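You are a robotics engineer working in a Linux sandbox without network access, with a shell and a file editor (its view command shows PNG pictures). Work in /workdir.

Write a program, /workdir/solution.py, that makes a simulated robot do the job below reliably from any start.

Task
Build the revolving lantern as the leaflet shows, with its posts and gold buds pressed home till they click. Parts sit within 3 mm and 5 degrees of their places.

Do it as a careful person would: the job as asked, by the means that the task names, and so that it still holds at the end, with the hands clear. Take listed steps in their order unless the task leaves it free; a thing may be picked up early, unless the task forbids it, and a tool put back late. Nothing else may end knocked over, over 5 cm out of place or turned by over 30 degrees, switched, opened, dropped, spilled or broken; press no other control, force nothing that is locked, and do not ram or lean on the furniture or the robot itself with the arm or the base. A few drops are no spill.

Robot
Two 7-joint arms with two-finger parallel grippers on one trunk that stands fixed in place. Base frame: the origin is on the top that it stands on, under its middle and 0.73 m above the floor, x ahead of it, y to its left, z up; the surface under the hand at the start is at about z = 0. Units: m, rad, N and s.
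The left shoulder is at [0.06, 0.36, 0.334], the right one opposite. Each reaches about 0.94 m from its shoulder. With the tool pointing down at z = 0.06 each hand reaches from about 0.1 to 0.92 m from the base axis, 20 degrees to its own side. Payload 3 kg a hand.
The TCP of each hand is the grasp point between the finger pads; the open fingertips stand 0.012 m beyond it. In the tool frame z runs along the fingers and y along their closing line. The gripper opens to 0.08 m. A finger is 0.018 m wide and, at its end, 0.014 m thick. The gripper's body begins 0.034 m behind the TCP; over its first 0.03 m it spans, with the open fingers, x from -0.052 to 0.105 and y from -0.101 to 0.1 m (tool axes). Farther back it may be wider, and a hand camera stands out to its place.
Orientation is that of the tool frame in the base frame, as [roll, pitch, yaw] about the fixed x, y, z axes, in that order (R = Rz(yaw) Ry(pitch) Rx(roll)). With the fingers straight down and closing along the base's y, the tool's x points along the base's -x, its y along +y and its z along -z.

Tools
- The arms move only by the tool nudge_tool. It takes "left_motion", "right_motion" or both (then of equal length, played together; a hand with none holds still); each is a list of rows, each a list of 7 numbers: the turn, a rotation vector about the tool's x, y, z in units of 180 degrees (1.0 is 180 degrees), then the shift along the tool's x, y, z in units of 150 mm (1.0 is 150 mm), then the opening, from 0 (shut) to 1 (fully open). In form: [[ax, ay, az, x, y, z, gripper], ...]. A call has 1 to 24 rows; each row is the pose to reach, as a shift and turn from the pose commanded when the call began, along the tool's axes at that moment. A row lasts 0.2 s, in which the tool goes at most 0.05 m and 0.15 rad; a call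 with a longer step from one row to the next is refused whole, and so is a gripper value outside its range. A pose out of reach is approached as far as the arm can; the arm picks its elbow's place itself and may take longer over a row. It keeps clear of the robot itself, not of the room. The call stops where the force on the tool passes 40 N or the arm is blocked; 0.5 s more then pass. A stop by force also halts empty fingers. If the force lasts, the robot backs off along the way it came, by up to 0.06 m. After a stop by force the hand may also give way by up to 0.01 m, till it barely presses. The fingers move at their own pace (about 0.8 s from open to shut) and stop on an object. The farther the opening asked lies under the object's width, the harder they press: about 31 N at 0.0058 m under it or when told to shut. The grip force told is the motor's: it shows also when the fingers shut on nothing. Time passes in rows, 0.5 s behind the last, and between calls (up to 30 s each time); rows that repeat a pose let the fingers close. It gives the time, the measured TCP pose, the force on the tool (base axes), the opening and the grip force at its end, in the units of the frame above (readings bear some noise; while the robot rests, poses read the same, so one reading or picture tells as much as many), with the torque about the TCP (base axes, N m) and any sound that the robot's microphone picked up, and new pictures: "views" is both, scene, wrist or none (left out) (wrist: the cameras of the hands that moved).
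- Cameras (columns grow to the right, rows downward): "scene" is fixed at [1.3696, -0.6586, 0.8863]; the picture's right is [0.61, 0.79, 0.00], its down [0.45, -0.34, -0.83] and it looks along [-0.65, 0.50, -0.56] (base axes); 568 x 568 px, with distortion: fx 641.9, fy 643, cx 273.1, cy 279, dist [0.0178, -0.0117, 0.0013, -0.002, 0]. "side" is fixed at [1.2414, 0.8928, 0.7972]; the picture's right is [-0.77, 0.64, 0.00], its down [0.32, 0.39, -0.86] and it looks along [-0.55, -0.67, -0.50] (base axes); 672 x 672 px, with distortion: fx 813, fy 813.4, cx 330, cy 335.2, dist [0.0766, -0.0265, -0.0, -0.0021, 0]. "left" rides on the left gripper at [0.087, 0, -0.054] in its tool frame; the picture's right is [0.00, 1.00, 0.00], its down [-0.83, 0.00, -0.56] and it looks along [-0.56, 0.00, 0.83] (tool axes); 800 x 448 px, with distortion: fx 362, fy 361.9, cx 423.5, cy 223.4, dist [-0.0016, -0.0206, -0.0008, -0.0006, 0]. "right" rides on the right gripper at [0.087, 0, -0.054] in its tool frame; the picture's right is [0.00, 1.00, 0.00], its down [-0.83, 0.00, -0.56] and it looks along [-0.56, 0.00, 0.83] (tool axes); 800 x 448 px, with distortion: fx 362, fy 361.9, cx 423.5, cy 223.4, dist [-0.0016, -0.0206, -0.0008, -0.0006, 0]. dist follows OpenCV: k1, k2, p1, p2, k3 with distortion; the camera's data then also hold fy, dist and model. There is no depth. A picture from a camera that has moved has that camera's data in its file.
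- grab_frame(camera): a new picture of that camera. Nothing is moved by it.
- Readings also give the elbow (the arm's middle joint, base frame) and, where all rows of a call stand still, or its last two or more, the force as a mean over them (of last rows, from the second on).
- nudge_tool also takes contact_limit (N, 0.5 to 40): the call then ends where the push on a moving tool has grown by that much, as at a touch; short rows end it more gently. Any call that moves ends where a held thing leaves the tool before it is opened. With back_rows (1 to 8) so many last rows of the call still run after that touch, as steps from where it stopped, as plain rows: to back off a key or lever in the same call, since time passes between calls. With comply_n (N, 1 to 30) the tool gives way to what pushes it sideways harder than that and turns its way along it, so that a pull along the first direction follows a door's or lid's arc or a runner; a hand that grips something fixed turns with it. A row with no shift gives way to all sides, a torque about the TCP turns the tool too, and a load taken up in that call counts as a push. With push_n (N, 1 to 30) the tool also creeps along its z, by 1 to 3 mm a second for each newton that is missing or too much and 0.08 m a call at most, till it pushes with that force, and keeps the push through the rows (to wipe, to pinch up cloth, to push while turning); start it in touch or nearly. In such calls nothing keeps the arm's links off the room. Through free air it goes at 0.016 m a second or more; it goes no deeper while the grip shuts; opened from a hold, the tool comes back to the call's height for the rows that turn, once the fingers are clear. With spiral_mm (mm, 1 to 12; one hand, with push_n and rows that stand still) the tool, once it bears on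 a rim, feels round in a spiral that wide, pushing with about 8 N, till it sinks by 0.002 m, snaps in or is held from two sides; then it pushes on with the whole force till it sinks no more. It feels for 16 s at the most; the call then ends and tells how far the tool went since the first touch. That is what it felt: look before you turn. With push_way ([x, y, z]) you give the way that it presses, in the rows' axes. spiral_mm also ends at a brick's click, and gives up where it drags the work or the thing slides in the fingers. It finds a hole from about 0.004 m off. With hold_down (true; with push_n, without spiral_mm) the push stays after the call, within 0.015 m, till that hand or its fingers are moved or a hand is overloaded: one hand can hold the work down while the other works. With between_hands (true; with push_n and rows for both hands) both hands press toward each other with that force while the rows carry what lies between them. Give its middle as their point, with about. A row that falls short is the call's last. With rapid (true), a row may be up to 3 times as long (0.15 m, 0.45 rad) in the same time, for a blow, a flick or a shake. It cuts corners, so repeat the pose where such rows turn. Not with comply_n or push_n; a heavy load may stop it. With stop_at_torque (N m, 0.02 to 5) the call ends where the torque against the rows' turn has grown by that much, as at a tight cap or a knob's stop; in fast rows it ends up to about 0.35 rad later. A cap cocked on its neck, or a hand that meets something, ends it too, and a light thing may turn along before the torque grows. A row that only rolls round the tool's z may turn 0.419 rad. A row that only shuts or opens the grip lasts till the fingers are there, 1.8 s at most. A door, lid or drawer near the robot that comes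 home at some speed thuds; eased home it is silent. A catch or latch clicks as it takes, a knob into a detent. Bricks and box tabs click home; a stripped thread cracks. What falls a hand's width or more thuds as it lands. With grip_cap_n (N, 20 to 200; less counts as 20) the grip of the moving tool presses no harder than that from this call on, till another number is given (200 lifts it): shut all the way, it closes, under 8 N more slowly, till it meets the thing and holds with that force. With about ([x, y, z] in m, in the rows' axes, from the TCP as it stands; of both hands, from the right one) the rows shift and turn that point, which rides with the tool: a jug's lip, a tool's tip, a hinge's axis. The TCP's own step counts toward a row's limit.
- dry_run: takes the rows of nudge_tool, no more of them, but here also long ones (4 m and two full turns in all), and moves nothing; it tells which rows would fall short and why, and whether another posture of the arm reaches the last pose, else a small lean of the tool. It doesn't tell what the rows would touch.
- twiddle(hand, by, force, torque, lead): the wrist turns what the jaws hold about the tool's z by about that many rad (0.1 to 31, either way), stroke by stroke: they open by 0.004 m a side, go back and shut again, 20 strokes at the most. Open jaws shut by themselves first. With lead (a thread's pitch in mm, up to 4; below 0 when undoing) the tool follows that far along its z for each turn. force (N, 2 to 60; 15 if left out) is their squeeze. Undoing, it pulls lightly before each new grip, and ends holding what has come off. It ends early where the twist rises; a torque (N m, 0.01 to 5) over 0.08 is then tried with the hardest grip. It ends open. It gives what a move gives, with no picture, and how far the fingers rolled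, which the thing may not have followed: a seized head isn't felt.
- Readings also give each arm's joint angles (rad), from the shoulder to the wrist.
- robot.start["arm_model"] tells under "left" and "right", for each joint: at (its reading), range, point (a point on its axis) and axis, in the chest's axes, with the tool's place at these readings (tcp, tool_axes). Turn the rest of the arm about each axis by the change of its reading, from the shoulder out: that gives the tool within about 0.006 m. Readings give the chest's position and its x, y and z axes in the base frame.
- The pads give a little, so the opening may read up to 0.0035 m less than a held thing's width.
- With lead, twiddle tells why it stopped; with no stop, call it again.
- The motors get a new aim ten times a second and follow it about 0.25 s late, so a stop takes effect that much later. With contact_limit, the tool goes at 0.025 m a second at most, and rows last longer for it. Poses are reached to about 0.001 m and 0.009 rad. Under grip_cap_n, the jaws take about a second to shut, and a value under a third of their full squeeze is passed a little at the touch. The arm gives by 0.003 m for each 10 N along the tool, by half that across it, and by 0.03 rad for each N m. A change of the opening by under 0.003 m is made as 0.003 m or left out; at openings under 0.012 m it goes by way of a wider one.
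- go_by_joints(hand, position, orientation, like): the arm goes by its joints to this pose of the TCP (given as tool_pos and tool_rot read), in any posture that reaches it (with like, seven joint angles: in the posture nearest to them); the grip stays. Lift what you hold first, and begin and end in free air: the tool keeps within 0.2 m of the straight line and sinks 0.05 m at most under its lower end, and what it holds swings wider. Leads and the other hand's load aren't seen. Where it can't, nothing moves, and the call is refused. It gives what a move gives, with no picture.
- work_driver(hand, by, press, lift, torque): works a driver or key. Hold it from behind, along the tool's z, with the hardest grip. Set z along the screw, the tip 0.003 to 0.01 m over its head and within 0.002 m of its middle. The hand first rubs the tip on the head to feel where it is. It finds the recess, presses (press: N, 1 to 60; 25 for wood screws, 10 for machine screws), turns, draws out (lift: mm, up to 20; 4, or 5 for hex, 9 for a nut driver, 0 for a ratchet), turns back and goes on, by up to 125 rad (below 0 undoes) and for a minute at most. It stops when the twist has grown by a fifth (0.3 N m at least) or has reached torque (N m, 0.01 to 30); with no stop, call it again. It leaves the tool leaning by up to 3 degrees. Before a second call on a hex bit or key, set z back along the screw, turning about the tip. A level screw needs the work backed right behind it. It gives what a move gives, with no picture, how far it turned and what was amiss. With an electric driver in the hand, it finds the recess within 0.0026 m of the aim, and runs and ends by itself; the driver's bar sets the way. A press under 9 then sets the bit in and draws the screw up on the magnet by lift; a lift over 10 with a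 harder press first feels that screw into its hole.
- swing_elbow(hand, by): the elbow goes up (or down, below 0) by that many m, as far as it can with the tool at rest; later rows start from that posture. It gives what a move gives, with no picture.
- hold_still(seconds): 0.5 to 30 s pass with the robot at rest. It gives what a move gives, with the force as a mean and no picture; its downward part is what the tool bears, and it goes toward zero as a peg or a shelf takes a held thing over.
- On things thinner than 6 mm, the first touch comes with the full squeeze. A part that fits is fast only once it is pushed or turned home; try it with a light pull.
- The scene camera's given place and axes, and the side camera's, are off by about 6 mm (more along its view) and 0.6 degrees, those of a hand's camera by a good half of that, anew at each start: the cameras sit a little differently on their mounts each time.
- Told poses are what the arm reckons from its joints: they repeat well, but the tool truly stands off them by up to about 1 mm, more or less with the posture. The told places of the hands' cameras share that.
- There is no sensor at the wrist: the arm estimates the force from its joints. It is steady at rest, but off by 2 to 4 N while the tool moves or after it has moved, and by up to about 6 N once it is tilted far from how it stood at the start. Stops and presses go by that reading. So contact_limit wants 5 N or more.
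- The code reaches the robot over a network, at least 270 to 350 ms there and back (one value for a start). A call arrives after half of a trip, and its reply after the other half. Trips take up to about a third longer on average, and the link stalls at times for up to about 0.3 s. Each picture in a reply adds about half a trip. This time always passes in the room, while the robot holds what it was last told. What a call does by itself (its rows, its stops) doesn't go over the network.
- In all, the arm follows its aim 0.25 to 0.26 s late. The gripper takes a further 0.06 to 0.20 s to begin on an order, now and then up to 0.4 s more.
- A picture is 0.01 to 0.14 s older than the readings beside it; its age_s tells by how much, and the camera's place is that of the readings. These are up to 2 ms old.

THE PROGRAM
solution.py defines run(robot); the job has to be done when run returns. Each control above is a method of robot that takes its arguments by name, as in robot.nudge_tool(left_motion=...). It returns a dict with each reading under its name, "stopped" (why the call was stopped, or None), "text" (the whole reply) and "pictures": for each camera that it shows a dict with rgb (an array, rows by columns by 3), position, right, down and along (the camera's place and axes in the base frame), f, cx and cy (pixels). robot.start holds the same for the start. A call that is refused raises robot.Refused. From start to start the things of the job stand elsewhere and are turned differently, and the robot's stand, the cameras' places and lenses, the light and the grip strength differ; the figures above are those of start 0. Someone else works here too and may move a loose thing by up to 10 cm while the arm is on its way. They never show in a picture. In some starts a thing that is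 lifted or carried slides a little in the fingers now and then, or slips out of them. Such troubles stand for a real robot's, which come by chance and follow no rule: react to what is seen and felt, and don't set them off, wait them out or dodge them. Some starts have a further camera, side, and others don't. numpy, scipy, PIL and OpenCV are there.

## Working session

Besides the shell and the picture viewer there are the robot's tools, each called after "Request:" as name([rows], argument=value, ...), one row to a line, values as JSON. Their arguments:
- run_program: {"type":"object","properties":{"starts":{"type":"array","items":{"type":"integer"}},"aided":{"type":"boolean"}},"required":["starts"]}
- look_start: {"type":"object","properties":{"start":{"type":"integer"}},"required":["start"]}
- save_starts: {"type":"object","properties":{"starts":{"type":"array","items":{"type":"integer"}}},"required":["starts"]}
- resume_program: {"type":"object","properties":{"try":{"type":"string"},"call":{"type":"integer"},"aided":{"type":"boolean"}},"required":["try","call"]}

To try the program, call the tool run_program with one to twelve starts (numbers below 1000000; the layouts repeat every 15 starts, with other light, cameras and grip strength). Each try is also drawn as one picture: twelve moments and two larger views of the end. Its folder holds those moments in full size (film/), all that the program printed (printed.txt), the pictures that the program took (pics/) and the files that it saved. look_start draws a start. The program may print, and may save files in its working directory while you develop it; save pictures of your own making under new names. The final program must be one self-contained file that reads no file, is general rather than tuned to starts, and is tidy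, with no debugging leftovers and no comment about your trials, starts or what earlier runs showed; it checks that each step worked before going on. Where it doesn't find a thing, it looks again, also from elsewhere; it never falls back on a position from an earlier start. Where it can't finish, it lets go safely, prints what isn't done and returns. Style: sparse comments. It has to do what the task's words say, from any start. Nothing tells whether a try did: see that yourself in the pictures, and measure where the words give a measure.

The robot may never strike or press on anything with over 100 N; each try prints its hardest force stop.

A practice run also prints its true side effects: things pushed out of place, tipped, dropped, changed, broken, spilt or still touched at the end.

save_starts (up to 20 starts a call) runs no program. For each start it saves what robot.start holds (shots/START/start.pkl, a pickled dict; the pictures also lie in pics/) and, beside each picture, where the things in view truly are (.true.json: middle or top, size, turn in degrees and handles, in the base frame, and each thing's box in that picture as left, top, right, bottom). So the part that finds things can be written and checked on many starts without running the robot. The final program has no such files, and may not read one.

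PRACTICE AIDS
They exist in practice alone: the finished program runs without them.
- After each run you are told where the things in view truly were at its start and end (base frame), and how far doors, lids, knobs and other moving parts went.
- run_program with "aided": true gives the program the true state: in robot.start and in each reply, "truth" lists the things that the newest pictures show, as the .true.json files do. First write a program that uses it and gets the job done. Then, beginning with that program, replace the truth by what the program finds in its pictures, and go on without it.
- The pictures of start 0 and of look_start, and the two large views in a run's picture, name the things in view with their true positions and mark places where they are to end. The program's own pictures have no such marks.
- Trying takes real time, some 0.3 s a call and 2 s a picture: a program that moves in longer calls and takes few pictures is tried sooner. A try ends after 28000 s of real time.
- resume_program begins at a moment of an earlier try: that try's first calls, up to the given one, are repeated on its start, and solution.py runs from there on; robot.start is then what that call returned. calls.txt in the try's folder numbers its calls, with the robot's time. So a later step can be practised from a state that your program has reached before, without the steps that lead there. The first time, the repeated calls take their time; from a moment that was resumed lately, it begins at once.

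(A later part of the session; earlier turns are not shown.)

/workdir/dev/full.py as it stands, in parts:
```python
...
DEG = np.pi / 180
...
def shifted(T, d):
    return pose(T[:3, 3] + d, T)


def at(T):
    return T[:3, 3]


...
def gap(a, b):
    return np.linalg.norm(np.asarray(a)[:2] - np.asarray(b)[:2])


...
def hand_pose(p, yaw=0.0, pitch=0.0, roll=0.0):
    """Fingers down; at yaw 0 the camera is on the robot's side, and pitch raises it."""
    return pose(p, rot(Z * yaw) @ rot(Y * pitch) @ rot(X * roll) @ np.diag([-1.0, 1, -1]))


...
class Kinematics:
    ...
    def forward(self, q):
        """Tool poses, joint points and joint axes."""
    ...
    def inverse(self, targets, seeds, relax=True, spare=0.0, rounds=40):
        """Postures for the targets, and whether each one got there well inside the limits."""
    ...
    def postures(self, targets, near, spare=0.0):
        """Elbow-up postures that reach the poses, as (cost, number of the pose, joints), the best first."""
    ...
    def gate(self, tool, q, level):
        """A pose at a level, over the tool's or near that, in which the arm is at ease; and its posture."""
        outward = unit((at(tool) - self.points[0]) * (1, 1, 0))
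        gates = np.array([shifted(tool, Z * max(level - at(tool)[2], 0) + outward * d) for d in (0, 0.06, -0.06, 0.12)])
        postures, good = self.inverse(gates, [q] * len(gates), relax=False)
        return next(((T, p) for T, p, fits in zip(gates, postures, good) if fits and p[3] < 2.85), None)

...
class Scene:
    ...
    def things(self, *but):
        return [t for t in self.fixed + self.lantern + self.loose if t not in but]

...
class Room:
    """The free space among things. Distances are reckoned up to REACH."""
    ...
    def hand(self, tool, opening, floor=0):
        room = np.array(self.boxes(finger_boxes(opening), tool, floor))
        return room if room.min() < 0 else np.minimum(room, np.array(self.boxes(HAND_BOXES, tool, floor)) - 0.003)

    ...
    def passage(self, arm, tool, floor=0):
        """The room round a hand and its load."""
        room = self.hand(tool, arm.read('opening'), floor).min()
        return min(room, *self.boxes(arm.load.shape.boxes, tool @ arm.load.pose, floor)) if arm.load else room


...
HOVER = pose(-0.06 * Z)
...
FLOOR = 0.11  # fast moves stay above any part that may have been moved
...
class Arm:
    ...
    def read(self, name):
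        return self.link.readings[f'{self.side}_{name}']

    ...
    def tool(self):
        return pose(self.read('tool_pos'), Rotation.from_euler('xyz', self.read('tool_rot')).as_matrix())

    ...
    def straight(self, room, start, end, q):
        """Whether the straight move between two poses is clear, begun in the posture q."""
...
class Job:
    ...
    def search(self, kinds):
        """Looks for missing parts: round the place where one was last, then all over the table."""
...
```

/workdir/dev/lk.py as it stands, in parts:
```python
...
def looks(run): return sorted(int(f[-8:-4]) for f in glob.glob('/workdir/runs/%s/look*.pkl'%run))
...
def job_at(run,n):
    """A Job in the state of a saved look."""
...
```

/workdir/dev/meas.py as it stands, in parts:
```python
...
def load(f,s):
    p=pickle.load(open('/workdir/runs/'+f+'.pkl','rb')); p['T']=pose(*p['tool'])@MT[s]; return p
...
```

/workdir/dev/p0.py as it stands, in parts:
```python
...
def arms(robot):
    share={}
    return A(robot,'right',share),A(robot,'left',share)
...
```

```bash
cd /workdir; for s in 1053 1055 1056 1058 1059; do echo == $s; grep -n -B6 "no room round" runs/021_start$s/log.txt | grep -v "nudge_tool" | cut -c1-200; done
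```

```text
== 1053
8-  55  121.9  35.6   track_load -> slip [-1.4  0.5  0.6] [-0.   0.6 -0.1] open 34.6 ERR [-1.2  0.8  0.7] tilt 89.2/90.0 foot [ -72.2 -467.4   37.8]
10-  62  137.5  41.5 shift lamp right cost 8.4 pick([ 472.6 -442.7   24. ] y45 l10) place([479.2 111.2  92.3] y-30 l80)
11-  65  148.8  41.6   track_part -> share 0.63 moved [ 1.5 -3.7 -0.1] 0.2deg ERR [-1.1 -0.5  0.1] tilt 90.0/90.0
12-  67  152.9  41.8   track_part -> share 0.57 moved [-0.   0.1  0. ] 0.0deg ERR [-1.1 -0.3  0.1] tilt 90.0/90.0
13:  67  152.9  41.8   ! shift there is no room round the lamp
== 1055
7-  56  122.1  30.8   track_load -> slip [0.3 0.5 1.6] [ 0.  -0.  -0.1] open 29.5 ERR [-0.2 -0.6 -0.2] tilt 84.6/91.0 foot [180.1 155.6  30.1]
9-  63  139.7  47.7 shift bud left cost 11.3 pick([356.9  96.7  29.1] y177 l0) place([352.  215.6  29.1] y-180 l0)
10-  68  164.4  47.8   track_part -> share 0.75 moved [ 0.1 -0.6 -0. ] 0.2deg ERR [ 0.5 -0.8  0.1] tilt 90.0/90.0
11-  70  167.8  48.0   track_part -> share 0.73 moved [-0.1  0.2 -0.4] 0.1deg ERR [ 0.4 -0.6  0.1] tilt 90.0/90.0
12:  70  167.8  48.0   ! shift there is no room round the bud
13-  70  167.8  48.0 free_hands 
14-  70  167.8  64.3 shift bud left cost 14.2 pick([356.9  96.3  29.1] y177 l0) place([352.  215.6  29.1] y-180 l0)
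15-  73  188.7  64.5   track_part -> share 0.74 moved [ 0.2 -0.2 -0. ] 0.3deg ERR [ 0.7 -0.8  0.1] tilt 90.0/90.0
16-  75  192.2  64.6   track_part -> share 0.74 moved [-0.2  0.5 -0.8] 0.1deg ERR [ 0.4 -0.3  0.1] tilt 90.0/90.0
17:  75  192.2  64.6   ! shift there is no room round the bud
== 1056
214- 402  972.1 171.9   track_lantern -> share 0.49 moved [ 0.3 -0.  -0.4] 0.2deg ERR [-0.1  0.6  9.7] tilt 0.1/0.0 yaw -0.31
215- 402  972.1 172.1   check_seated -> share 0.41 moved [ 0.4 -1.  -0.1] 0.1deg off [ 0.4 -1.  -0.1] ERR [ 0.4  0.3 -0.4] tilt 0.1/0.0
216- 402  972.1 172.1   insert -> share 0.41 moved [ 0.4 -1.  -0.1] 0.1deg
217- 402  972.1 173.7 insert bud left cost 5.6 pick([514.1 303.8  29.1] y-111 l0) place([407.4 179.6 204.4] y90 l90)
218- 406  982.6 173.8   track_part -> share 0.78 moved [ 0.8  0.1 -0. ] 0.6deg ERR [0.4 0.3 0.1] tilt 90.0/90.0
219- 408  986.4 173.9   track_part -> share 0.81 moved [-0.3 -0.1 -0.4] 0.2deg ERR [0.1 0.2 0.1] tilt 90.0/90.0
220: 408  986.4 173.9   ! insert there is no room round the bud
--
354- 584 1352.7 232.6   track_load -> slip [-0.2 -0.2  0.2] [-0.  -0.1  0.1] open 30.7 ERR [-0.1  0.3  0.8] tilt 90.0/90.0 foot [ 36.7 183.8  42.5]
356- 591 1369.8 233.4 insert bud left cost 6.5 pick([509.5 305.7  28.9] y-45 l15) place([405.4  33.3 206.1] y-90 l75)
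357- 596 1378.3 233.5   track_part -> share 0.74 moved [-0.5 -0.3 -0. ] 0.7deg ERR [0.  0.3 0.1] tilt 90.0/90.0
358- 598 1381.9 233.6   track_part -> share 0.76 moved [-0.  -0.3 -0.3] 0.0deg ERR [0.  0.1 0.1] tilt 90.0/90.0
359: 598 1381.9 233.7   ! insert there is no room round the bud
360- 598 1381.9 233.7 free_hands 
361- 598 1381.9 234.3 insert bud left cost 8.6 pick([509.  305.1  28.9] y-46 l15) place([405.4  33.3 206.1] y-90 l75)
362- 601 1387.4 234.4   track_part -> share 0.76 moved [-0.2  0.3 -0. ] 0.1deg ERR [-0.2  0.4  0.1] tilt 90.0/90.0
363- 603 1391.1 234.5   track_part -> share 0.76 moved [-0.  -0.  -0.2] 0.2deg ERR [-0.2  0.4  0.1] tilt 90.0/90.0
364: 603 1391.1 234.5   ! insert there is no room round the bud
== 1058
14-  68  172.2  46.1 free_hands 
15-  68  172.2  46.1 search ['bud']
16-  80  197.9  49.2   search -> [0]
17-  80  197.9  59.3 shift bud left cost 11.2 pick([345.  139.8  27.1] y-180 l0) place([413.6 152.6  27.1] y162 l0)
18-  84  216.6  59.4   track_part -> share 0.69 moved [ 0.1 -0.5 -0. ] 3.3deg ERR [-0.5  0.4  0.1] tilt 90.0/90.0
19-  86  220.0  59.6   track_part -> share 0.68 moved [ 0.2 -0.5  0.7] 0.2deg ERR [-0.3 -0.1  0.1] tilt 90.0/90.0
20:  86  220.0  59.6   ! shift there is no room round the bud
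21-  86  220.0  59.6 free_hands 
22-  86  220.0  69.4 shift bud left cost 11.9 pick([345.5 139.   27.1] y-180 l0) place([410.9 160.1  27.1] y-67 l0)
23-  89  234.4  69.5   track_part -> share 0.73 moved [-0.4  0.6 -0. ] 0.4deg ERR [-0.7  0.5  0.1] tilt 90.0/90.0
24-  91  237.8  69.7   track_part -> share 0.67 moved [ 0.3 -0.5  0.5] 0.4deg ERR [-0.5 -0.   0.1] tilt 90.0/90.0
25:  91  237.8  69.7   ! shift there is no room round the bud
== 1059
36- 119  283.9  79.3   track_load -> slip [-0.4  0.4 -0.6] [0.1 0.3 0. ] open 5.8 ERR [ 0.  -0.6  1.8] tilt 0.7/0.0 foot [  74.4 -208.9   17.9]
38- 123  293.5  80.0 insert post right cost 4.5 pick([ 550.7 -106.3  162.6] y90 l0) place([543.  173.2 171.9] y90 l0)
39- 124  295.9  80.0 park left
40- 128  304.0  80.2   track_part -> share 0.41 moved [-1.2  3.  -0. ] 1.3deg ERR [-0.4  2.   1.5] tilt 1.6/0.0
41- 130  307.0  80.4   track_part -> share 0.70 moved [ 0.7  1.  -0.4] 1.3deg ERR [0.2 3.  1.1] tilt 2.4/0.0
42: 130  307.0  80.4   ! insert there is no room round the post
--
273- 486 1030.2 138.8   insert -> share 0.45 moved [-0.1  0.1  0. ] 0.0deg
274- 486 1030.2 139.2 insert bud left cost 7.6 pick([620.1 315.7  28.9] y-19 l15) place([406.   30.7 205.7] y-90 l75)
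275- 490 1037.6 139.3   track_part -> share 0.49 moved [ 0.9  0.5 -0. ] 2.3deg ERR [1.1 0.2 0.1] tilt 90.0/90.0
276- 492 1041.2 139.5   track_part -> share 0.54 moved [-0.2  0.  -0.2] 1.3deg ERR [0.9 0.3 0.1] tilt 90.0/90.0
277: 492 1041.2 139.5   ! insert there is no room round the bud
278- 492 1041.2 139.5 free_hands 
279- 492 1041.2 139.9 insert bud left cost 9.6 pick([620.9 316.3  28.9] y-20 l15) place([406.   30.7 205.7] y-90 l75)
280- 495 1046.1 140.0   track_part -> share 0.50 moved [-0.3  0.4 -0. ] 2.2deg ERR [0.6 0.7 0.1] tilt 90.0/90.0
281- 497 1049.6 140.1   track_part -> share 0.53 moved [ 0.4 -0.4 -0.2] 1.4deg ERR [1.  0.3 0.1] tilt 90.0/90.0
282: 497 1049.6 140.1   ! insert there is no room round the bud
```

```bash
cd /workdir; for s in 1050 1054 1056; do echo == $s; grep -n -B5 -A3 "no clear way" runs/021_start$s/log.txt | cut -c1-220; done
```

```text
== 1050
10-  61  146.7  60.8 shift bud left cost 10.2 pick([423.3 110.6  26.6] y-163 l0) place([349.2 234.4  26.6] y-180 l0)
11-  66  173.8  60.9   track_part -> share 0.78 moved [ 0.7 -0.6 -0. ] 0.3deg ERR [ 0.4 -0.5  0.1] tilt 90.0/90.0
12-  68  177.4  61.1   track_part -> share 0.80 moved [-0.3  0.2 -0.4] 0.1deg ERR [ 0.2 -0.3  0.1] tilt 90.0/90.0
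13-  70  181.7  61.1       nudge_tool left lim 8 pos [424.  109.9  26.9] F [0.8 0.  1.6] open 0.0346  []
14-  73  186.7  61.2   track_load -> slip [-0.2 -0.1 -0.2] [-0.  0.  0.] open 20.5 ERR [-0.5 -0.2  0.7] tilt 90.1/91.0 foot [-65.1 152.   43.3]
15:  73  186.7  61.4   ! cross the left arm has no clear way
16:  73  186.7  61.4   ! shift the left arm has no clear way
17-  73  186.7  61.4 free_hands 
18-  76  194.5  61.4       nudge_tool left lim 6 pos [423.9 110.4  26.7] F [ 0.5 -0.1  0.1] open 0.0205 stopped in row 21 (left hand): the force on the tool changed by as much as was asked; the commanded pose now lies on
19-  78  197.9  71.2 shift bud left cost 14.5 pick([653.5 220.5  15. ] y0 l0) place([608.3 175.7  27. ] y-162 l0)
== 1054
11-  65  161.7  53.2 park right
12-  71  175.4  53.4   track_part -> share 0.53 moved [-0.2 -1.5  0. ] 1.1deg ERR [-0.8  0.5  0.1] tilt 100.3/101.0
13-  75  182.6  53.7   track_part -> share 0.45 moved [ 0.8  0.4 -0.2] 0.2deg ERR [-0.   0.9  0.1] tilt 100.3/101.0
14-  77  186.6  53.7       nudge_tool left lim 8 pos [371.1 113.2  27.7] F [-0.1 -0.7  1.6] open 0.036  []
15-  80  191.6  53.8   track_load -> slip [ 0.2 -0.   0.6] [-0.   0.  -0.1] open 14.7 ERR [-1.1  1.5 -0. ] tilt 100.3/100.0 foot [-66.8 119.5  53.4]
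16:  80  191.6  54.2   ! cross the left arm has no clear way
17:  80  191.6  54.2   ! shift the left arm has no clear way
18-  80  191.6  54.2 free_hands 
19-  83  199.4  54.2       nudge_tool left lim 6 pos [371.1 113.1  27.9] F [0.8 1.6 2.1] open 0.0147 stopped in row 20 (left hand): the force on the tool changed by as much as was asked; the commanded pose now lies on th
20-  85  202.7  59.5 shift lamp left cost 8.9 pick([371.1 113.1  28.1] y-46 l20) place([589.4 338.9  64.6] y90 l80)
== 1056
5-  46   83.4  40.7 shift bud left cost 12.7 pick([518.8 235.8  29.7] y150 l15) place([572.4 387.1  29.7] y-114 l15)
6-  51  123.3  40.9   track_part -> share 0.76 moved [ 0.8 -0.  -0. ] 0.7deg ERR [0.6 0.3 0.1] tilt 90.0/90.0
7-  53  126.9  41.1   track_part -> share 0.81 moved [-0.1 -0.2  0.2] 0.2deg ERR [0.5 0.1 0.1] tilt 90.0/90.0
8-  55  131.2  41.1       nudge_tool left lim 8 pos [519.3 235.6  29.8] F [ 1.6  0.4 -0.4] open 0.0391  []
9-  58  136.3  41.2   track_load -> slip [-0.3 -0.2  0.3] [ 0. -0.  0.] open 30.7 ERR [ 0.4  0.3 -0. ] tilt 90.2/90.0 foot [ 32.5 123.3  42.4]
10:  58  136.3  41.7   ! cross the left arm has no clear way
11:  58  136.3  41.7   ! shift the left arm has no clear way
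12-  58  136.3  41.7 free_hands 
13-  61  144.4  41.7       nudge_tool left lim 6 pos [519.4 235.6  29.6] F [3.  0.4 1.4] open 0.0307 stopped in row 20 (left hand): the force on the tool changed by as much as was asked; the commanded pose now lies on th
14-  63  148.2  56.2 shift bud left cost 12.7 pick([340.2 198.2  29.2] y-180 l15) place([584.3 385.7  29.2] y-3 l15)
--
26- 100  257.0  85.7 shift bud left cost 14.5 pick([519.5 235.7  29.7] y150 l15) place([589.2 323.2  29.7] y110 l15)
27- 105  280.7  85.8   track_part -> share 0.76 moved [-0.2  0.1 -0. ] 0.1deg ERR [0.3 0.3 0.1] tilt 90.0/90.0
28- 107  284.4  86.0   track_part -> share 0.83 moved [ 0. -0.  0.] 0.2deg ERR [0.3 0.3 0.1] tilt 90.0/90.0
29- 109  288.8  86.0       nudge_tool left lim 8 pos [519.3 236.1  29.9] F [ 1.9 -0.1  0.7] open 0.0388  []
30- 112  293.7  86.1   track_load -> slip [-0.3 -0.  -0.5] [ 0. -0. -0.] open 30.8 ERR [ 0.6 -0.1  0.2] tilt 89.9/90.0 foot [ 31.7 123.8  43.6]
31: 112  293.7  86.6   ! cross the left arm has no clear way
32: 112  293.7  86.6   ! shift the left arm has no clear way
33- 112  293.7  86.6 free_hands 
34- 115  302.0  86.7       nudge_tool left lim 6 pos [519.  235.9  29.4] F [0.9 0.9 1. ] open 0.0308 stopped in row 20 (left hand): the force on the tool changed by as much as was asked; the commanded pose now lies on th
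35- 117  305.7 120.1 shift bud right cost 14.4 pick([518.8 236.1  29.7] y150 l15) place([ 510.9 -371.6   17.7] y-70 l15)
```

```bash
cd /workdir/dev; cat > t40.py <<'EOF'
from lk import *
import re
def parse(line):
    m=re.search(r'(insert|shift) ([a-z ]+?) (left|right) cost \S+ pick\(\[(.*?)\] y(\S+) l(\S+)\)',line); return m
for run,n in [('021_start1053',67),('021_start1055',70),('021_start1056',408),('021_start1056',598),('021_start1058',86),('021_start1059',130),('021_start1059',492)]:
    j=job_at(run,n)
    d=pickle.load(open('/workdir/runs/%s/look%04d.pkl'%(run,n),'rb'))
    side=d['views'][0][4]; tool=d['views'][0][2]; op=d['views'][0][3]
    arm=j.arms[side=='right']
    pick=tool@inv(HOVER)
    part=min(j.scene.loose,key=lambda p:np.linalg.norm(p.middle-at(pick)))
    room=Room(j.scene,j.scene.things(part))
    q=arm.model.inverse(pick[None],[arm.joints],relax=False)[0]
    print(run,n,side,part.kind.name,'open',round(op,4),'hand',room.hand(pick,op)*1e3,'arm',round(room.arm(arm.model,q)*1e3,1), 'q',np.round(q[0],2))
    for c,_,qq in arm.model.postures([pick],arm.joints,0.1): print('    ',round(c,2),np.round(qq,2),round(room.arm(arm.model,qq)*1e3,1))
EOF
python3 t40.py
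```

```text
021_start1053 67 right lamp open 0.0353 hand [ 0.33 10.28] arm 12.4 q [-0.19  0.39  0.08  2.57  0.95  0.13 -1.85]
     0.5 [-0.11  0.39  0.01  2.56  1.02  0.16 -1.89] 12.0
     0.55 [-0.4   0.4   0.25  2.6   0.71  0.07 -1.66] 11.5
021_start1055 70 left bud open 0.0344 hand [15.05  5.05] arm -7.1 q [ 0.62  0.33  0.06  2.69 -0.18  0.13 -2.34]
     0.61 [ 0.37  0.35  0.24  2.66 -0.54  0.16 -2.08] 14.3
     0.64 [ 0.84  0.33 -0.07  2.69  0.17  0.12 -2.6 ] -19.3
021_start1056 408 left bud open 0.0341 hand [27.    5.53] arm 0.4 q [ 0.21  0.41 -0.07  2.5   0.11  0.24 -1.88]
     0.46 [ 0.09  0.41  0.02  2.5  -0.05  0.23 -1.77] 11.1
021_start1056 598 left bud open 0.0337 hand [27.    3.04] arm -25.8 q [-0.03  0.44  0.27  2.49  1.17  0.04 -1.76]
     0.53 [ 0.15  0.43  0.09  2.47  1.3   0.1  -1.85] -17.4
     0.71 [-0.41  0.47  0.4   2.61 -0.22 -0.08 -0.64] 38.2
     0.71 [-0.53  0.52  0.4   2.53 -0.92 -0.03 -0.07] 62.8
021_start1058 86 left bud open 0.0384 hand [10.97  3.54] arm -23.1 q [ 0.66  0.29 -0.    2.8  -0.01  0.06 -2.42]
     0.75 [ 0.22  0.32  0.26  2.74 -0.76  0.12 -1.86] 21.0
     0.83 [ 0.99  0.31 -0.18  2.76  0.61  0.09 -2.88] -31.4
021_start1059 130 right post open 0.036 hand [  2.94 138.  ] arm 273.5 q [ 0.48  0.26 -0.    2.21  0.04  0.67 -1.13]
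     0.62 [ 0.47  0.26  0.    2.21  0.04  0.67 -1.12] 273.5
021_start1059 492 left bud open 0.0346 hand [5.92 3.01] arm -19.7 q [ 0.03  0.58  0.09  2.27  0.42  0.05 -0.68]
     0.65 [-0.01  0.58  0.12  2.28  0.3   0.04 -0.59] -9.3
     0.66 [ 0.12  0.58  0.03  2.25  0.63  0.07 -0.85] -34.0
     0.67 [-0.16  0.59  0.19  2.28 -0.17  0.03 -0.22] 33.5
```

```bash
cd /workdir/dev; cat > t41.py <<'EOF'
from lk import *
np.set_printoptions(precision=2,suppress=True,linewidth=200)
import re
for run in ['021_start1055','021_start1056','021_start1058','021_start1059']:
    L=looks(run); j=job_at(run,L[-1])
    calls=open('/workdir/runs/%s/calls.txt'%run).read().splitlines()
    prev=None
    for n in L:
        d=pickle.load(open('/workdir/runs/%s/look%04d.pkl'%(run,n),'rb'))
        side=d['views'][0][4]; arm=j.arms[side=='right']; q=d['joints'][side]
        if prev and prev[1]==side and n-prev[0]==2 and abs(q[5])<0.3:
            T=arm.model.forward(q)[0]
            p=arm.model.inverse(T,[prev[2]],relax=False)[0][0]
            print(run,n,'from',prev[2],'\n      actual',q,'err',p-q)
        prev=(n,side,q)
EOF
python3 t41.py | head -80; sed -n 60,76p ../runs/021_start1055/calls.txt | cut -c1-260
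```

```text
021_start1055 70 from [ 0.67  0.12  0.18  2.59 -0.05  0.44 -2.31] 
      actual [ 0.58  0.11  0.14  2.73 -0.05  0.29 -2.44] err [ 0.01 -0.   -0.01  0.    0.   -0.   -0.  ]
021_start1055 75 from [ 0.65  0.12  0.2   2.59 -0.06  0.44 -2.31] 
      actual [ 0.56  0.11  0.15  2.73 -0.06  0.29 -2.43] err [ 0.01 -0.   -0.01  0.    0.   -0.   -0.  ]
021_start1055 343 from [ 0.25  0.07 -0.3   2.63  0.04  0.45 -1.66] 
      actual [ 0.24  0.01 -0.3   2.85  0.    0.28 -1.64] err [ 0.01  0.   -0.01  0.    0.    0.   -0.  ]
021_start1055 396 from [ 0.19  0.04  0.    2.7   0.    0.4  -0.59] 
      actual [ 0.27  0.07  0.07  2.81 -0.01  0.26 -0.36] err [ 0. -0. -0.  0.  0. -0. -0.]
021_start1055 421 from [-0.2   0.23 -0.12  2.55 -0.02  0.1   0.13] 
      actual [-0.01  0.35 -0.17  2.48 -0.05  0.07  0.29] err [-0.01 -0.    0.01 -0.   -0.02  0.    0.02]
021_start1056 53 from [-0.28  0.13  0.58  2.74 -0.36  0.04 -3.01] 
      actual [-0.27  0.28  0.39  2.64 -0.5   0.   -3.06] err [-0.01  0.    0.01 -0.   -0.02  0.    0.02]
021_start1056 71 from [ 0.63 -0.09 -0.01  2.92 -0.98  0.18 -1.57] 
      actual [ 0.43  0.02 -0.12  2.88 -1.72  0.07 -1.16] err [-0.02 -0.    0.02  0.    0.    0.   -0.  ]
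021_start1056 107 from [-0.25  0.13  0.56  2.74 -0.39  0.03 -2.99] 
      actual [-0.28  0.28  0.4   2.65 -0.51 -0.01 -3.06] err [-0.01  0.    0.   -0.   -0.02  0.    0.01]
021_start1056 598 from [-0.04  0.19  0.04  2.53  0.67  0.29 -1.41] 
      actual [ 0.06  0.21  0.13  2.63  0.91  0.15 -1.51] err [-0.06  0.    0.06  0.   -0.03 -0.01  0.02]
021_start1056 603 from [ 0.03  0.19 -0.02  2.52  0.67  0.3  -1.42] 
      actual [ 0.05  0.21  0.13  2.63  0.9   0.15 -1.5 ] err [ 0. -0. -0. -0.  0.  0. -0.]
021_start1058 86 from [ 0.73  0.04  0.06  2.71 -0.01  0.4  -2.34] 
      actual [ 0.65  0.04  0.01  2.84  0.01  0.25 -2.44] err [ 0.01  0.   -0.01 -0.    0.    0.   -0.  ]
021_start1058 91 from [ 0.72  0.04  0.08  2.7  -0.01  0.4  -2.33] 
      actual [ 0.63  0.05  0.02  2.84 -0.01  0.25 -2.47] err [ 0.01 -0.   -0.01  0.    0.   -0.   -0.  ]
021_start1059 372 from [ 0.13  0.08 -0.29  2.61  0.05  0.46 -1.78] 
      actual [ 0.1   0.03 -0.3   2.82  0.03  0.29 -1.8 ] err [ 0.01  0.   -0.01 -0.    0.    0.   -0.  ]
021_start1059 492 from [-0.03  0.34  0.    2.33  0.38  0.23 -0.72] 
      actual [ 0.06  0.39  0.05  2.37  0.39  0.14 -0.65] err [ 0.    0.   -0.   -0.    0.01  0.   -0.  ]
021_start1059 497 from [-0.06  0.35  0.02  2.33  0.38  0.24 -0.73] 
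      actual [ 0.04  0.39  0.06  2.37  0.38  0.14 -0.65] err [ 0.  0. -0. -0.  0.  0. -0.]
60 131.0 s nudge_tool
61 136.0 s nudge_tool
62 137.8 s nudge_tool
63 139.7 s nudge_tool
64 157.6 s nudge_tool
65 159.0 s nudge_tool
66 161.7 s go_by_joints
67 163.3 s nudge_tool
68 164.4 s nudge_tool
69 166.8 s nudge_tool
70 167.8 s nudge_tool
71 185.5 s nudge_tool
72 187.7 s nudge_tool
73 188.7 s nudge_tool
74 191.2 s nudge_tool
75 192.2 s nudge_tool
76 214.2 s nudge_tool
```

```bash
cd /workdir/dev; cat > t42.py <<'EOF'
from lk import *
np.set_printoptions(precision=2,suppress=True,linewidth=200)
def why(j,arm,target):
    room=j.room(arm); self=arm
    print('joints',arm.joints,'arm room',room.arm(arm.model,arm.joints))
    for _, _, q in self.model.postures([target], self.joints):
        print(' q',q,'room',round(room.arm(self.model,q),3))
        for level in np.arange(min(at(self.aim)[2], at(target)[2]), 0.55, 0.05):
            over = [shifted(T, Z * max(level - at(T)[2], 0)) for T in (self.aim, target)]
            if min(room.passage(self, T, FLOOR) for T in over) < 0.02:
                continue
            g=self.model.gate(self.aim, self.joints, level)
            start, first = g or (over[0], self.joints)
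            end, last = self.model.gate(target, q, level) or (None, q)
            line = np.linspace(first, last, 25)
            tools = self.model.forward(line)[0]
            print('   ',round(level,2),g is not None,end is not None,round(room.arm(self.model,line),3),round(min(room.passage(self,T,FLOOR) for T in tools),3),
              round(gap(at(start), at(self.aim)),2), self.straight(room, self.aim, start, self.joints), end is not None and (round(gap(at(end), at(target)),2), self.straight(room, target, end, q)))
for run,n,p,y,l in [('021_start1050',73,(349.2,234.4,26.6),-180,0),('021_start1054',80,None,0,0),('021_start1056',58,(572.4,387.1,29.7),-114,15)]:
    if p is None: continue
    j=job_at(run,n); arm=j.arms[0]
    for s in ((1,-1) if l else (1,)):
        print(run,s)
        why(j,arm,hand_pose(np.array(p)/1e3+Z*.04,y*DEG,s*l*DEG))
EOF
python3 t42.py; grep -n "shift lamp" ../runs/021_start1054/log.txt
```

```text
021_start1050 1
joints [ 0.55  0.21  0.05  2.59 -0.02  0.35 -2.22] arm room 0.08148142484011517
 q [ 0.38  0.05  0.03  2.97 -0.01  0.12 -2.72] room 0.003
    0.17 True True 0.278 0.027 0.0 True (np.float64(0.06), np.True_)
    0.22 True True 0.294 0.027 0.0 True (np.float64(0.06), np.True_)
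    0.27 True True 0.293 0.027 0.0 True (np.float64(0.06), np.True_)
    0.32 True True 0.292 0.027 0.0 True (np.float64(0.0), np.True_)
    0.37 True True 0.292 0.027 0.0 True (np.float64(0.0), np.True_)
    0.42 True True 0.292 0.027 0.0 True (np.float64(0.0), np.True_)
    0.47 True True 0.292 0.027 0.0 True (np.float64(0.0), np.True_)
    0.52 True True 0.292 0.027 0.0 True (np.float64(0.0), np.True_)
021_start1056 1
joints [-0.29  0.3   0.42  2.6  -0.52  0.03 -3.04] arm room 0.1679439298958462
 q [-0.01  0.38 -0.06  2.37 -0.68  0.34 -1.41] room 0.063
    0.17 True True 0.244 0.017 0.06 False (np.float64(0.0), np.True_)
    0.22 True True 0.298 0.027 0.06 False (np.float64(0.0), np.True_)
    0.27 True True 0.335 0.027 0.12 False (np.float64(0.0), np.True_)
    0.32 True True 0.354 0.027 0.12 False (np.float64(0.0), np.True_)
    0.37 False True 0.168 -0.038 0.0 False (np.float64(0.0), np.True_)
    0.42 False True 0.168 -0.038 0.0 False (np.float64(0.0), np.True_)
    0.47 False True 0.168 -0.038 0.0 False (np.float64(0.0), np.True_)
    0.52 False True 0.168 -0.038 0.0 False (np.float64(0.0), np.True_)
021_start1056 -1
joints [-0.29  0.3   0.42  2.6  -0.52  0.03 -3.04] arm room 0.1679439298958462
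 q [-0.18  0.42  0.08  2.24  0.33  0.64 -2.37] room 0.175
    0.17 True True 0.248 0.02 0.06 False (np.float64(0.0), np.True_)
    0.22 True True 0.305 0.027 0.06 False (np.float64(0.0), np.True_)
    0.27 True True 0.353 0.027 0.12 False (np.float64(0.0), np.True_)
    0.32 True True 0.354 0.027 0.12 False (np.float64(0.0), np.True_)
    0.37 False True 0.168 -0.038 0.0 False (np.float64(0.0), np.True_)
    0.42 False True 0.168 -0.038 0.0 False (np.float64(0.0), np.True_)
    0.47 False True 0.168 -0.038 0.0 False (np.float64(0.0), np.True_)
    0.52 False True 0.168 -0.038 0.0 False (np.float64(0.0), np.True_)
4:  45   82.6  46.6 shift lamp right cost 12.7 pick([ 508.5 -557.8   18.8] y-102 l10) place([381.7 103.1  30.8] y135 l10)
10:  64  154.1  53.2 shift lamp left cost 7.8 pick([370.3 114.   28.1] y-45 l20) place([414.2 -41.2  93.1] y90 l80)
20:  85  202.7  59.5 shift lamp left cost 8.9 pick([371.1 113.1  28.1] y-46 l20) place([589.4 338.9  64.6] y90 l80)
```

```bash
cd /workdir; cat dev/src/c_shapes.py; cat dev/drop.py
```

```text
# ---------------------------------------------------------------- shapes

TABLE, RED, MAROON, PINK, YELLOW, GOLD, WOOD, WHITE, GREEN, DARK, PLAIN = range(-1, 10)


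class Solid:
    """A convex body of one colour, made of stacked polygons."""

    def __init__(self, colour, rings):
        self.colour, self.rings = colour, rings
        ahead = np.roll(rings, -1, 1)
        sides = unit(np.cross(ahead[:-1] - rings[:-1], rings[1:] - rings[:-1]))
        cap = np.broadcast_to(Z, rings[:1].shape)
        faces = np.r_[-cap, sides, cap]
        self.normals = np.r_[[-Z, Z], sides.reshape(-1, 3)]
        self.offsets = (self.normals * np.r_[rings[[0, -1], 0], rings[:-1].reshape(-1, 3)]).sum(1)
        # Each edge: its two ends and the normals of its two faces.
        self.edges = np.r_[np.stack([rings, ahead, faces[:-1], faces[1:]], 2),
                           np.stack([rings[:-1], rings[1:], np.roll(sides, 1, 1), sides], 2)].reshape(-1, 4, 3)


def brick(colour, centre, half):
    return Solid(colour, np.array([[centre + half * (i, j, k) for i, j in CORNERS[::-1]] for k in (-1, 1)]))


def block(colour, x, y, z):
    return brick(colour, *box(x, y, z))


def rod(colour, profile, centre=(0, 0), sides=20):
    """A round body from (radius, height) pairs in mm."""
    angle = np.linspace(0, 2 * np.pi, sides, endpoint=False)
    circle = np.c_[np.cos(angle), np.sin(angle)] * (1 + (np.pi / sides) ** 2 / 4)
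    return Solid(colour, np.array([np.c_[centre + r * circle, np.full(sides, z)] for r, z in profile]) / 1000)


class Shape:
    """Solids joined into one part, with points along their edges and over their skin."""

    def __init__(self, solids, spacing=0.004, skin=0.008):
        self.solids = solids
        self.colours = np.array([s.colour for s in solids])
        self.normals = np.concatenate([s.normals for s in solids])
        self.offsets = np.concatenate([s.offsets for s in solids])
        self.first = np.cumsum([0] + [len(s.offsets) for s in solids[:-1]])
        spans = np.array([(s.rings.min((0, 1)), s.rings.max((0, 1))) for s in solids])
        self.boxes = np.stack([spans.mean(1), (spans[:, 1] - spans[:, 0]) / 2], 1)
        low, high = spans[:, 0].min(0), spans[:, 1].max(0)
        self.middle, self.radius = (low + high) / 2, np.linalg.norm(high - low) / 2

        edges = np.concatenate([s.edges for s in solids])
        owner = np.repeat(np.arange(len(solids)), [len(s.edges) for s in solids])
        run = edges[:, 1] - edges[:, 0]
        count = np.ceil(np.linalg.norm(run, axis=1) / spacing).astype(int)
        index = np.repeat(np.arange(len(edges)), count)
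        share = np.concatenate([(np.arange(n) + 0.5) / n for n in count])
        self.points = edges[index, 0] + share[:, None] * run[index]
        self.runs, self.faces, self.owner = (run / count[:, None])[index], edges[index, 2:], owner[index]

        grid = np.stack(np.meshgrid(*[np.linspace(a, b, int((b - a) / skin) + 2) for a, b in zip(low, high)]), -1)
        grid = grid.reshape(-1, 3)
        depth = np.maximum.reduceat(grid @ self.normals.T - self.offsets, self.first, 1).min(1)
        cloud = np.r_[edges[:, 0], self.points, grid[(depth < 1e-4) & (depth > -skin)]]
        self.cloud = cloud[np.unique(np.round(cloud / spacing), axis=0, return_index=True)[1]]

    def cast(self, origin, rays):
        """Distance along each ray to the first solid that it meets, and that solid's number."""
        slope = rays @ self.normals.T
        reach = (self.offsets - self.normals @ origin) / np.where(slope == 0, 1e-12, slope)
        enter = np.maximum.reduceat(np.where(slope < 0, reach, -np.inf), self.first, 1)
        leave = np.minimum.reduceat(np.where(slope >= 0, reach, np.inf), self.first, 1)
        enter[(enter > leave) | (enter < 0)] = np.inf
        return enter.min(1), enter.argmin(1)


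class Thing:
    """A shape at a place."""

    def __init__(self, shape, place):
        self.shape, self.pose = shape, place

    def moved(self, move):
        return Thing(self.shape, move @ self.pose)

    @property
    def middle(self):
        return carry(self.pose, self.shape.middle)

    @property
    def cloud(self):
        return carry(self.pose, self.shape.cloud)

    @property
    def bottom(self):
        return self.cloud[:, 2].min()


def screen_shape(colour):
    return Shape([block(colour, 54.5, 0.4, (9, 131))] + [block(WOOD, 54.5, 2, z) for z in ((0, 9), (131, 140))]
                 + [block(WOOD, x, 2, (0, 140)) for x in ((-63.5, -54.5), (54.5, 63.5))])


# The kit, in mm. Each part's origin is the middle of its underside; the base's and the tray's, of their top.
TRAY_TOP, BASE_TOP, FRAME_TOP, PITCH = 0.012, 0.040, 0.190, 0.068
BASE = Shape([block(RED, 85, 85, (-0.2, 0)), block(PLAIN, 85, 85, (-20, -0.2)), rod(PLAIN, [(22, 0), (22, 8)])]
             + [block(DARK, (x - 5.4, x + 5.4), (y - 5.4, y + 5.4), (-1, 0.03)) for x, y in CORNERS * 68],
             spacing=0.003)
POST = Shape([block(MAROON, sorted((2.75 * x, 8 * x)), sorted((2.75 * y, 8 * y)), (14, 154)) for x, y in CORNERS]
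             + [block(WOOD, 5, 5, (0, 14)), block(MAROON, 4, 4, (14, 154)),
                rod(WOOD, [(3.5, 154), (3.5, 171), (2, 176)], sides=12)])
YELLOW_SCREEN, PINK_SCREEN = screen_shape(YELLOW), screen_shape(PINK)
LAMP = Shape([rod(WHITE, [(18, 0), (18, 24), (8, 27)]), rod(GOLD, [(8, 27), (8, 66), (4.5, 78)], sides=16),
              rod(PLAIN, [(2, 78), (2, 112)], sides=8)])
DRUM = Shape([rod(GOLD, [(45.5, 83), (45.5, 86)]), rod(PLAIN, [(46, 0), (46, 83)], sides=32),
              rod(GREEN, [(46.05, 2), (46.05, 8.5)], sides=32), rod(GREEN, [(46.05, 74), (46.05, 81)], sides=32),
              rod(PLAIN, [(8, 86), (8, 105)], sides=12)], spacing=0.006)
FRAME_BARS = [(82, span) for span in ((-82, -54), 7, (54, 82))]
FRAME = Shape([block(colour, *spans, z) for colour, z in ((RED, (7.8, 8)), (PLAIN, (0, 7.8)))
               for bar in FRAME_BARS for spans in (bar, bar[::-1])]
              + [rod(PLAIN, [(4.4, 7), (4.4, 8.03)], c, sides=12) for c in CORNERS * 68]
              + [rod(GOLD, [(10.5, 8), (10.5, 32), (9, 34)])])
BUD = Shape([rod(GOLD, [(9.5, 0), (11, 1.5), (11, 14), (8, 22), (0.7, 30)], sides=16)], spacing=0.002, skin=0.005)
TRAY = Shape([block(WOOD, 160, 430, (-12, 0)), block(WOOD, (-160, -152), 430, (0, 8))], spacing=0.006, skin=1)
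LEAFLET = Shape([block(WHITE, (-1, 0), 210, (0, 30)), block(WHITE, (-1, 0), 210, (30, 297))], spacing=0.008, skin=0.012)
COUNTER = Shape([block(PLAIN, 300, (0, 50), (0, 85)), block(PLAIN, 300, (50, 150), (0, 170))], spacing=0.015, skin=0.015)
POST_RACK = Shape([block(WOOD, 15, 28, (-2, 14))])
SCREEN_RACK = Shape([block(WOOD, span, 28, (-4, 20)) for span in ((-50, -32), (32, 50))])


# ---- deliberate drops (practice only)
_D = {'left': None, 'count': 0}
def _arm_drop(job, kind):
    _D['left'] = _D['rng'].uniform(0.04, {'post': .72, 'top frame': .7, 'lamp': .6, 'drum': .7, 'bud': .6}.get(kind.name, .72))
def _release(arm):
    _D['left'] = None; _D['count'] += 1
    log('DROP', arm.load.kind.name, at(arm.tool) * 1e3)
    arm.grip(arm.width + 0.008); arm.link.call('hold_still', seconds=1.0); arm.grip(0); arm.check_load()
_slide, _jump, _take, _line = Arm.slide, Arm.jump, Job.take, Job.line_up
def _s(self, target, *a, **k):
    if self.load and _D['left'] is not None:
        d = np.linalg.norm(at(target) - at(self.aim))
        if d > _D['left']:
            m, s = inv(self.aim) @ target, _D['left'] / d
            _slide(self, self.aim @ pose(s * at(m), rot(s * rotvec(m))), *a, **k); _release(self)
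        _D['left'] -= d
    return _slide(self, target, *a, **k)
def _j(self, target, q):
    if self.load and _D['left'] is not None:
        d = np.linalg.norm(at(target) - at(self.aim))
        if d > _D['left']:
            p = self.joints + (q - self.joints) * _D['left'] / d
            _jump(self, self.model.forward(p)[0][0], p); _release(self)
        _D['left'] -= d
    return _jump(self, target, q)
def _t2(self, plan):
    _D['left'] = None
    if _want(self, plan): _arm_drop(self, plan.part.kind)
    return _take(self, plan)
def _l2(self, arm, seat):
    if _D['left'] is not None: _release(arm)
    return _line(self, arm, seat)
Arm.slide, Arm.jump, Job.take, Job.line_up = _s, _j, _t2, _l2
_init = Job.__init__
def _i(self, robot):
    _D['rng'] = np.random.default_rng(int(abs(robot.start['pictures']['left']['position'][0] * 1e5 + robot.start['pictures']['left']['f'] * 1e3)))
    _init(self, robot)
Job.__init__ = _i
```

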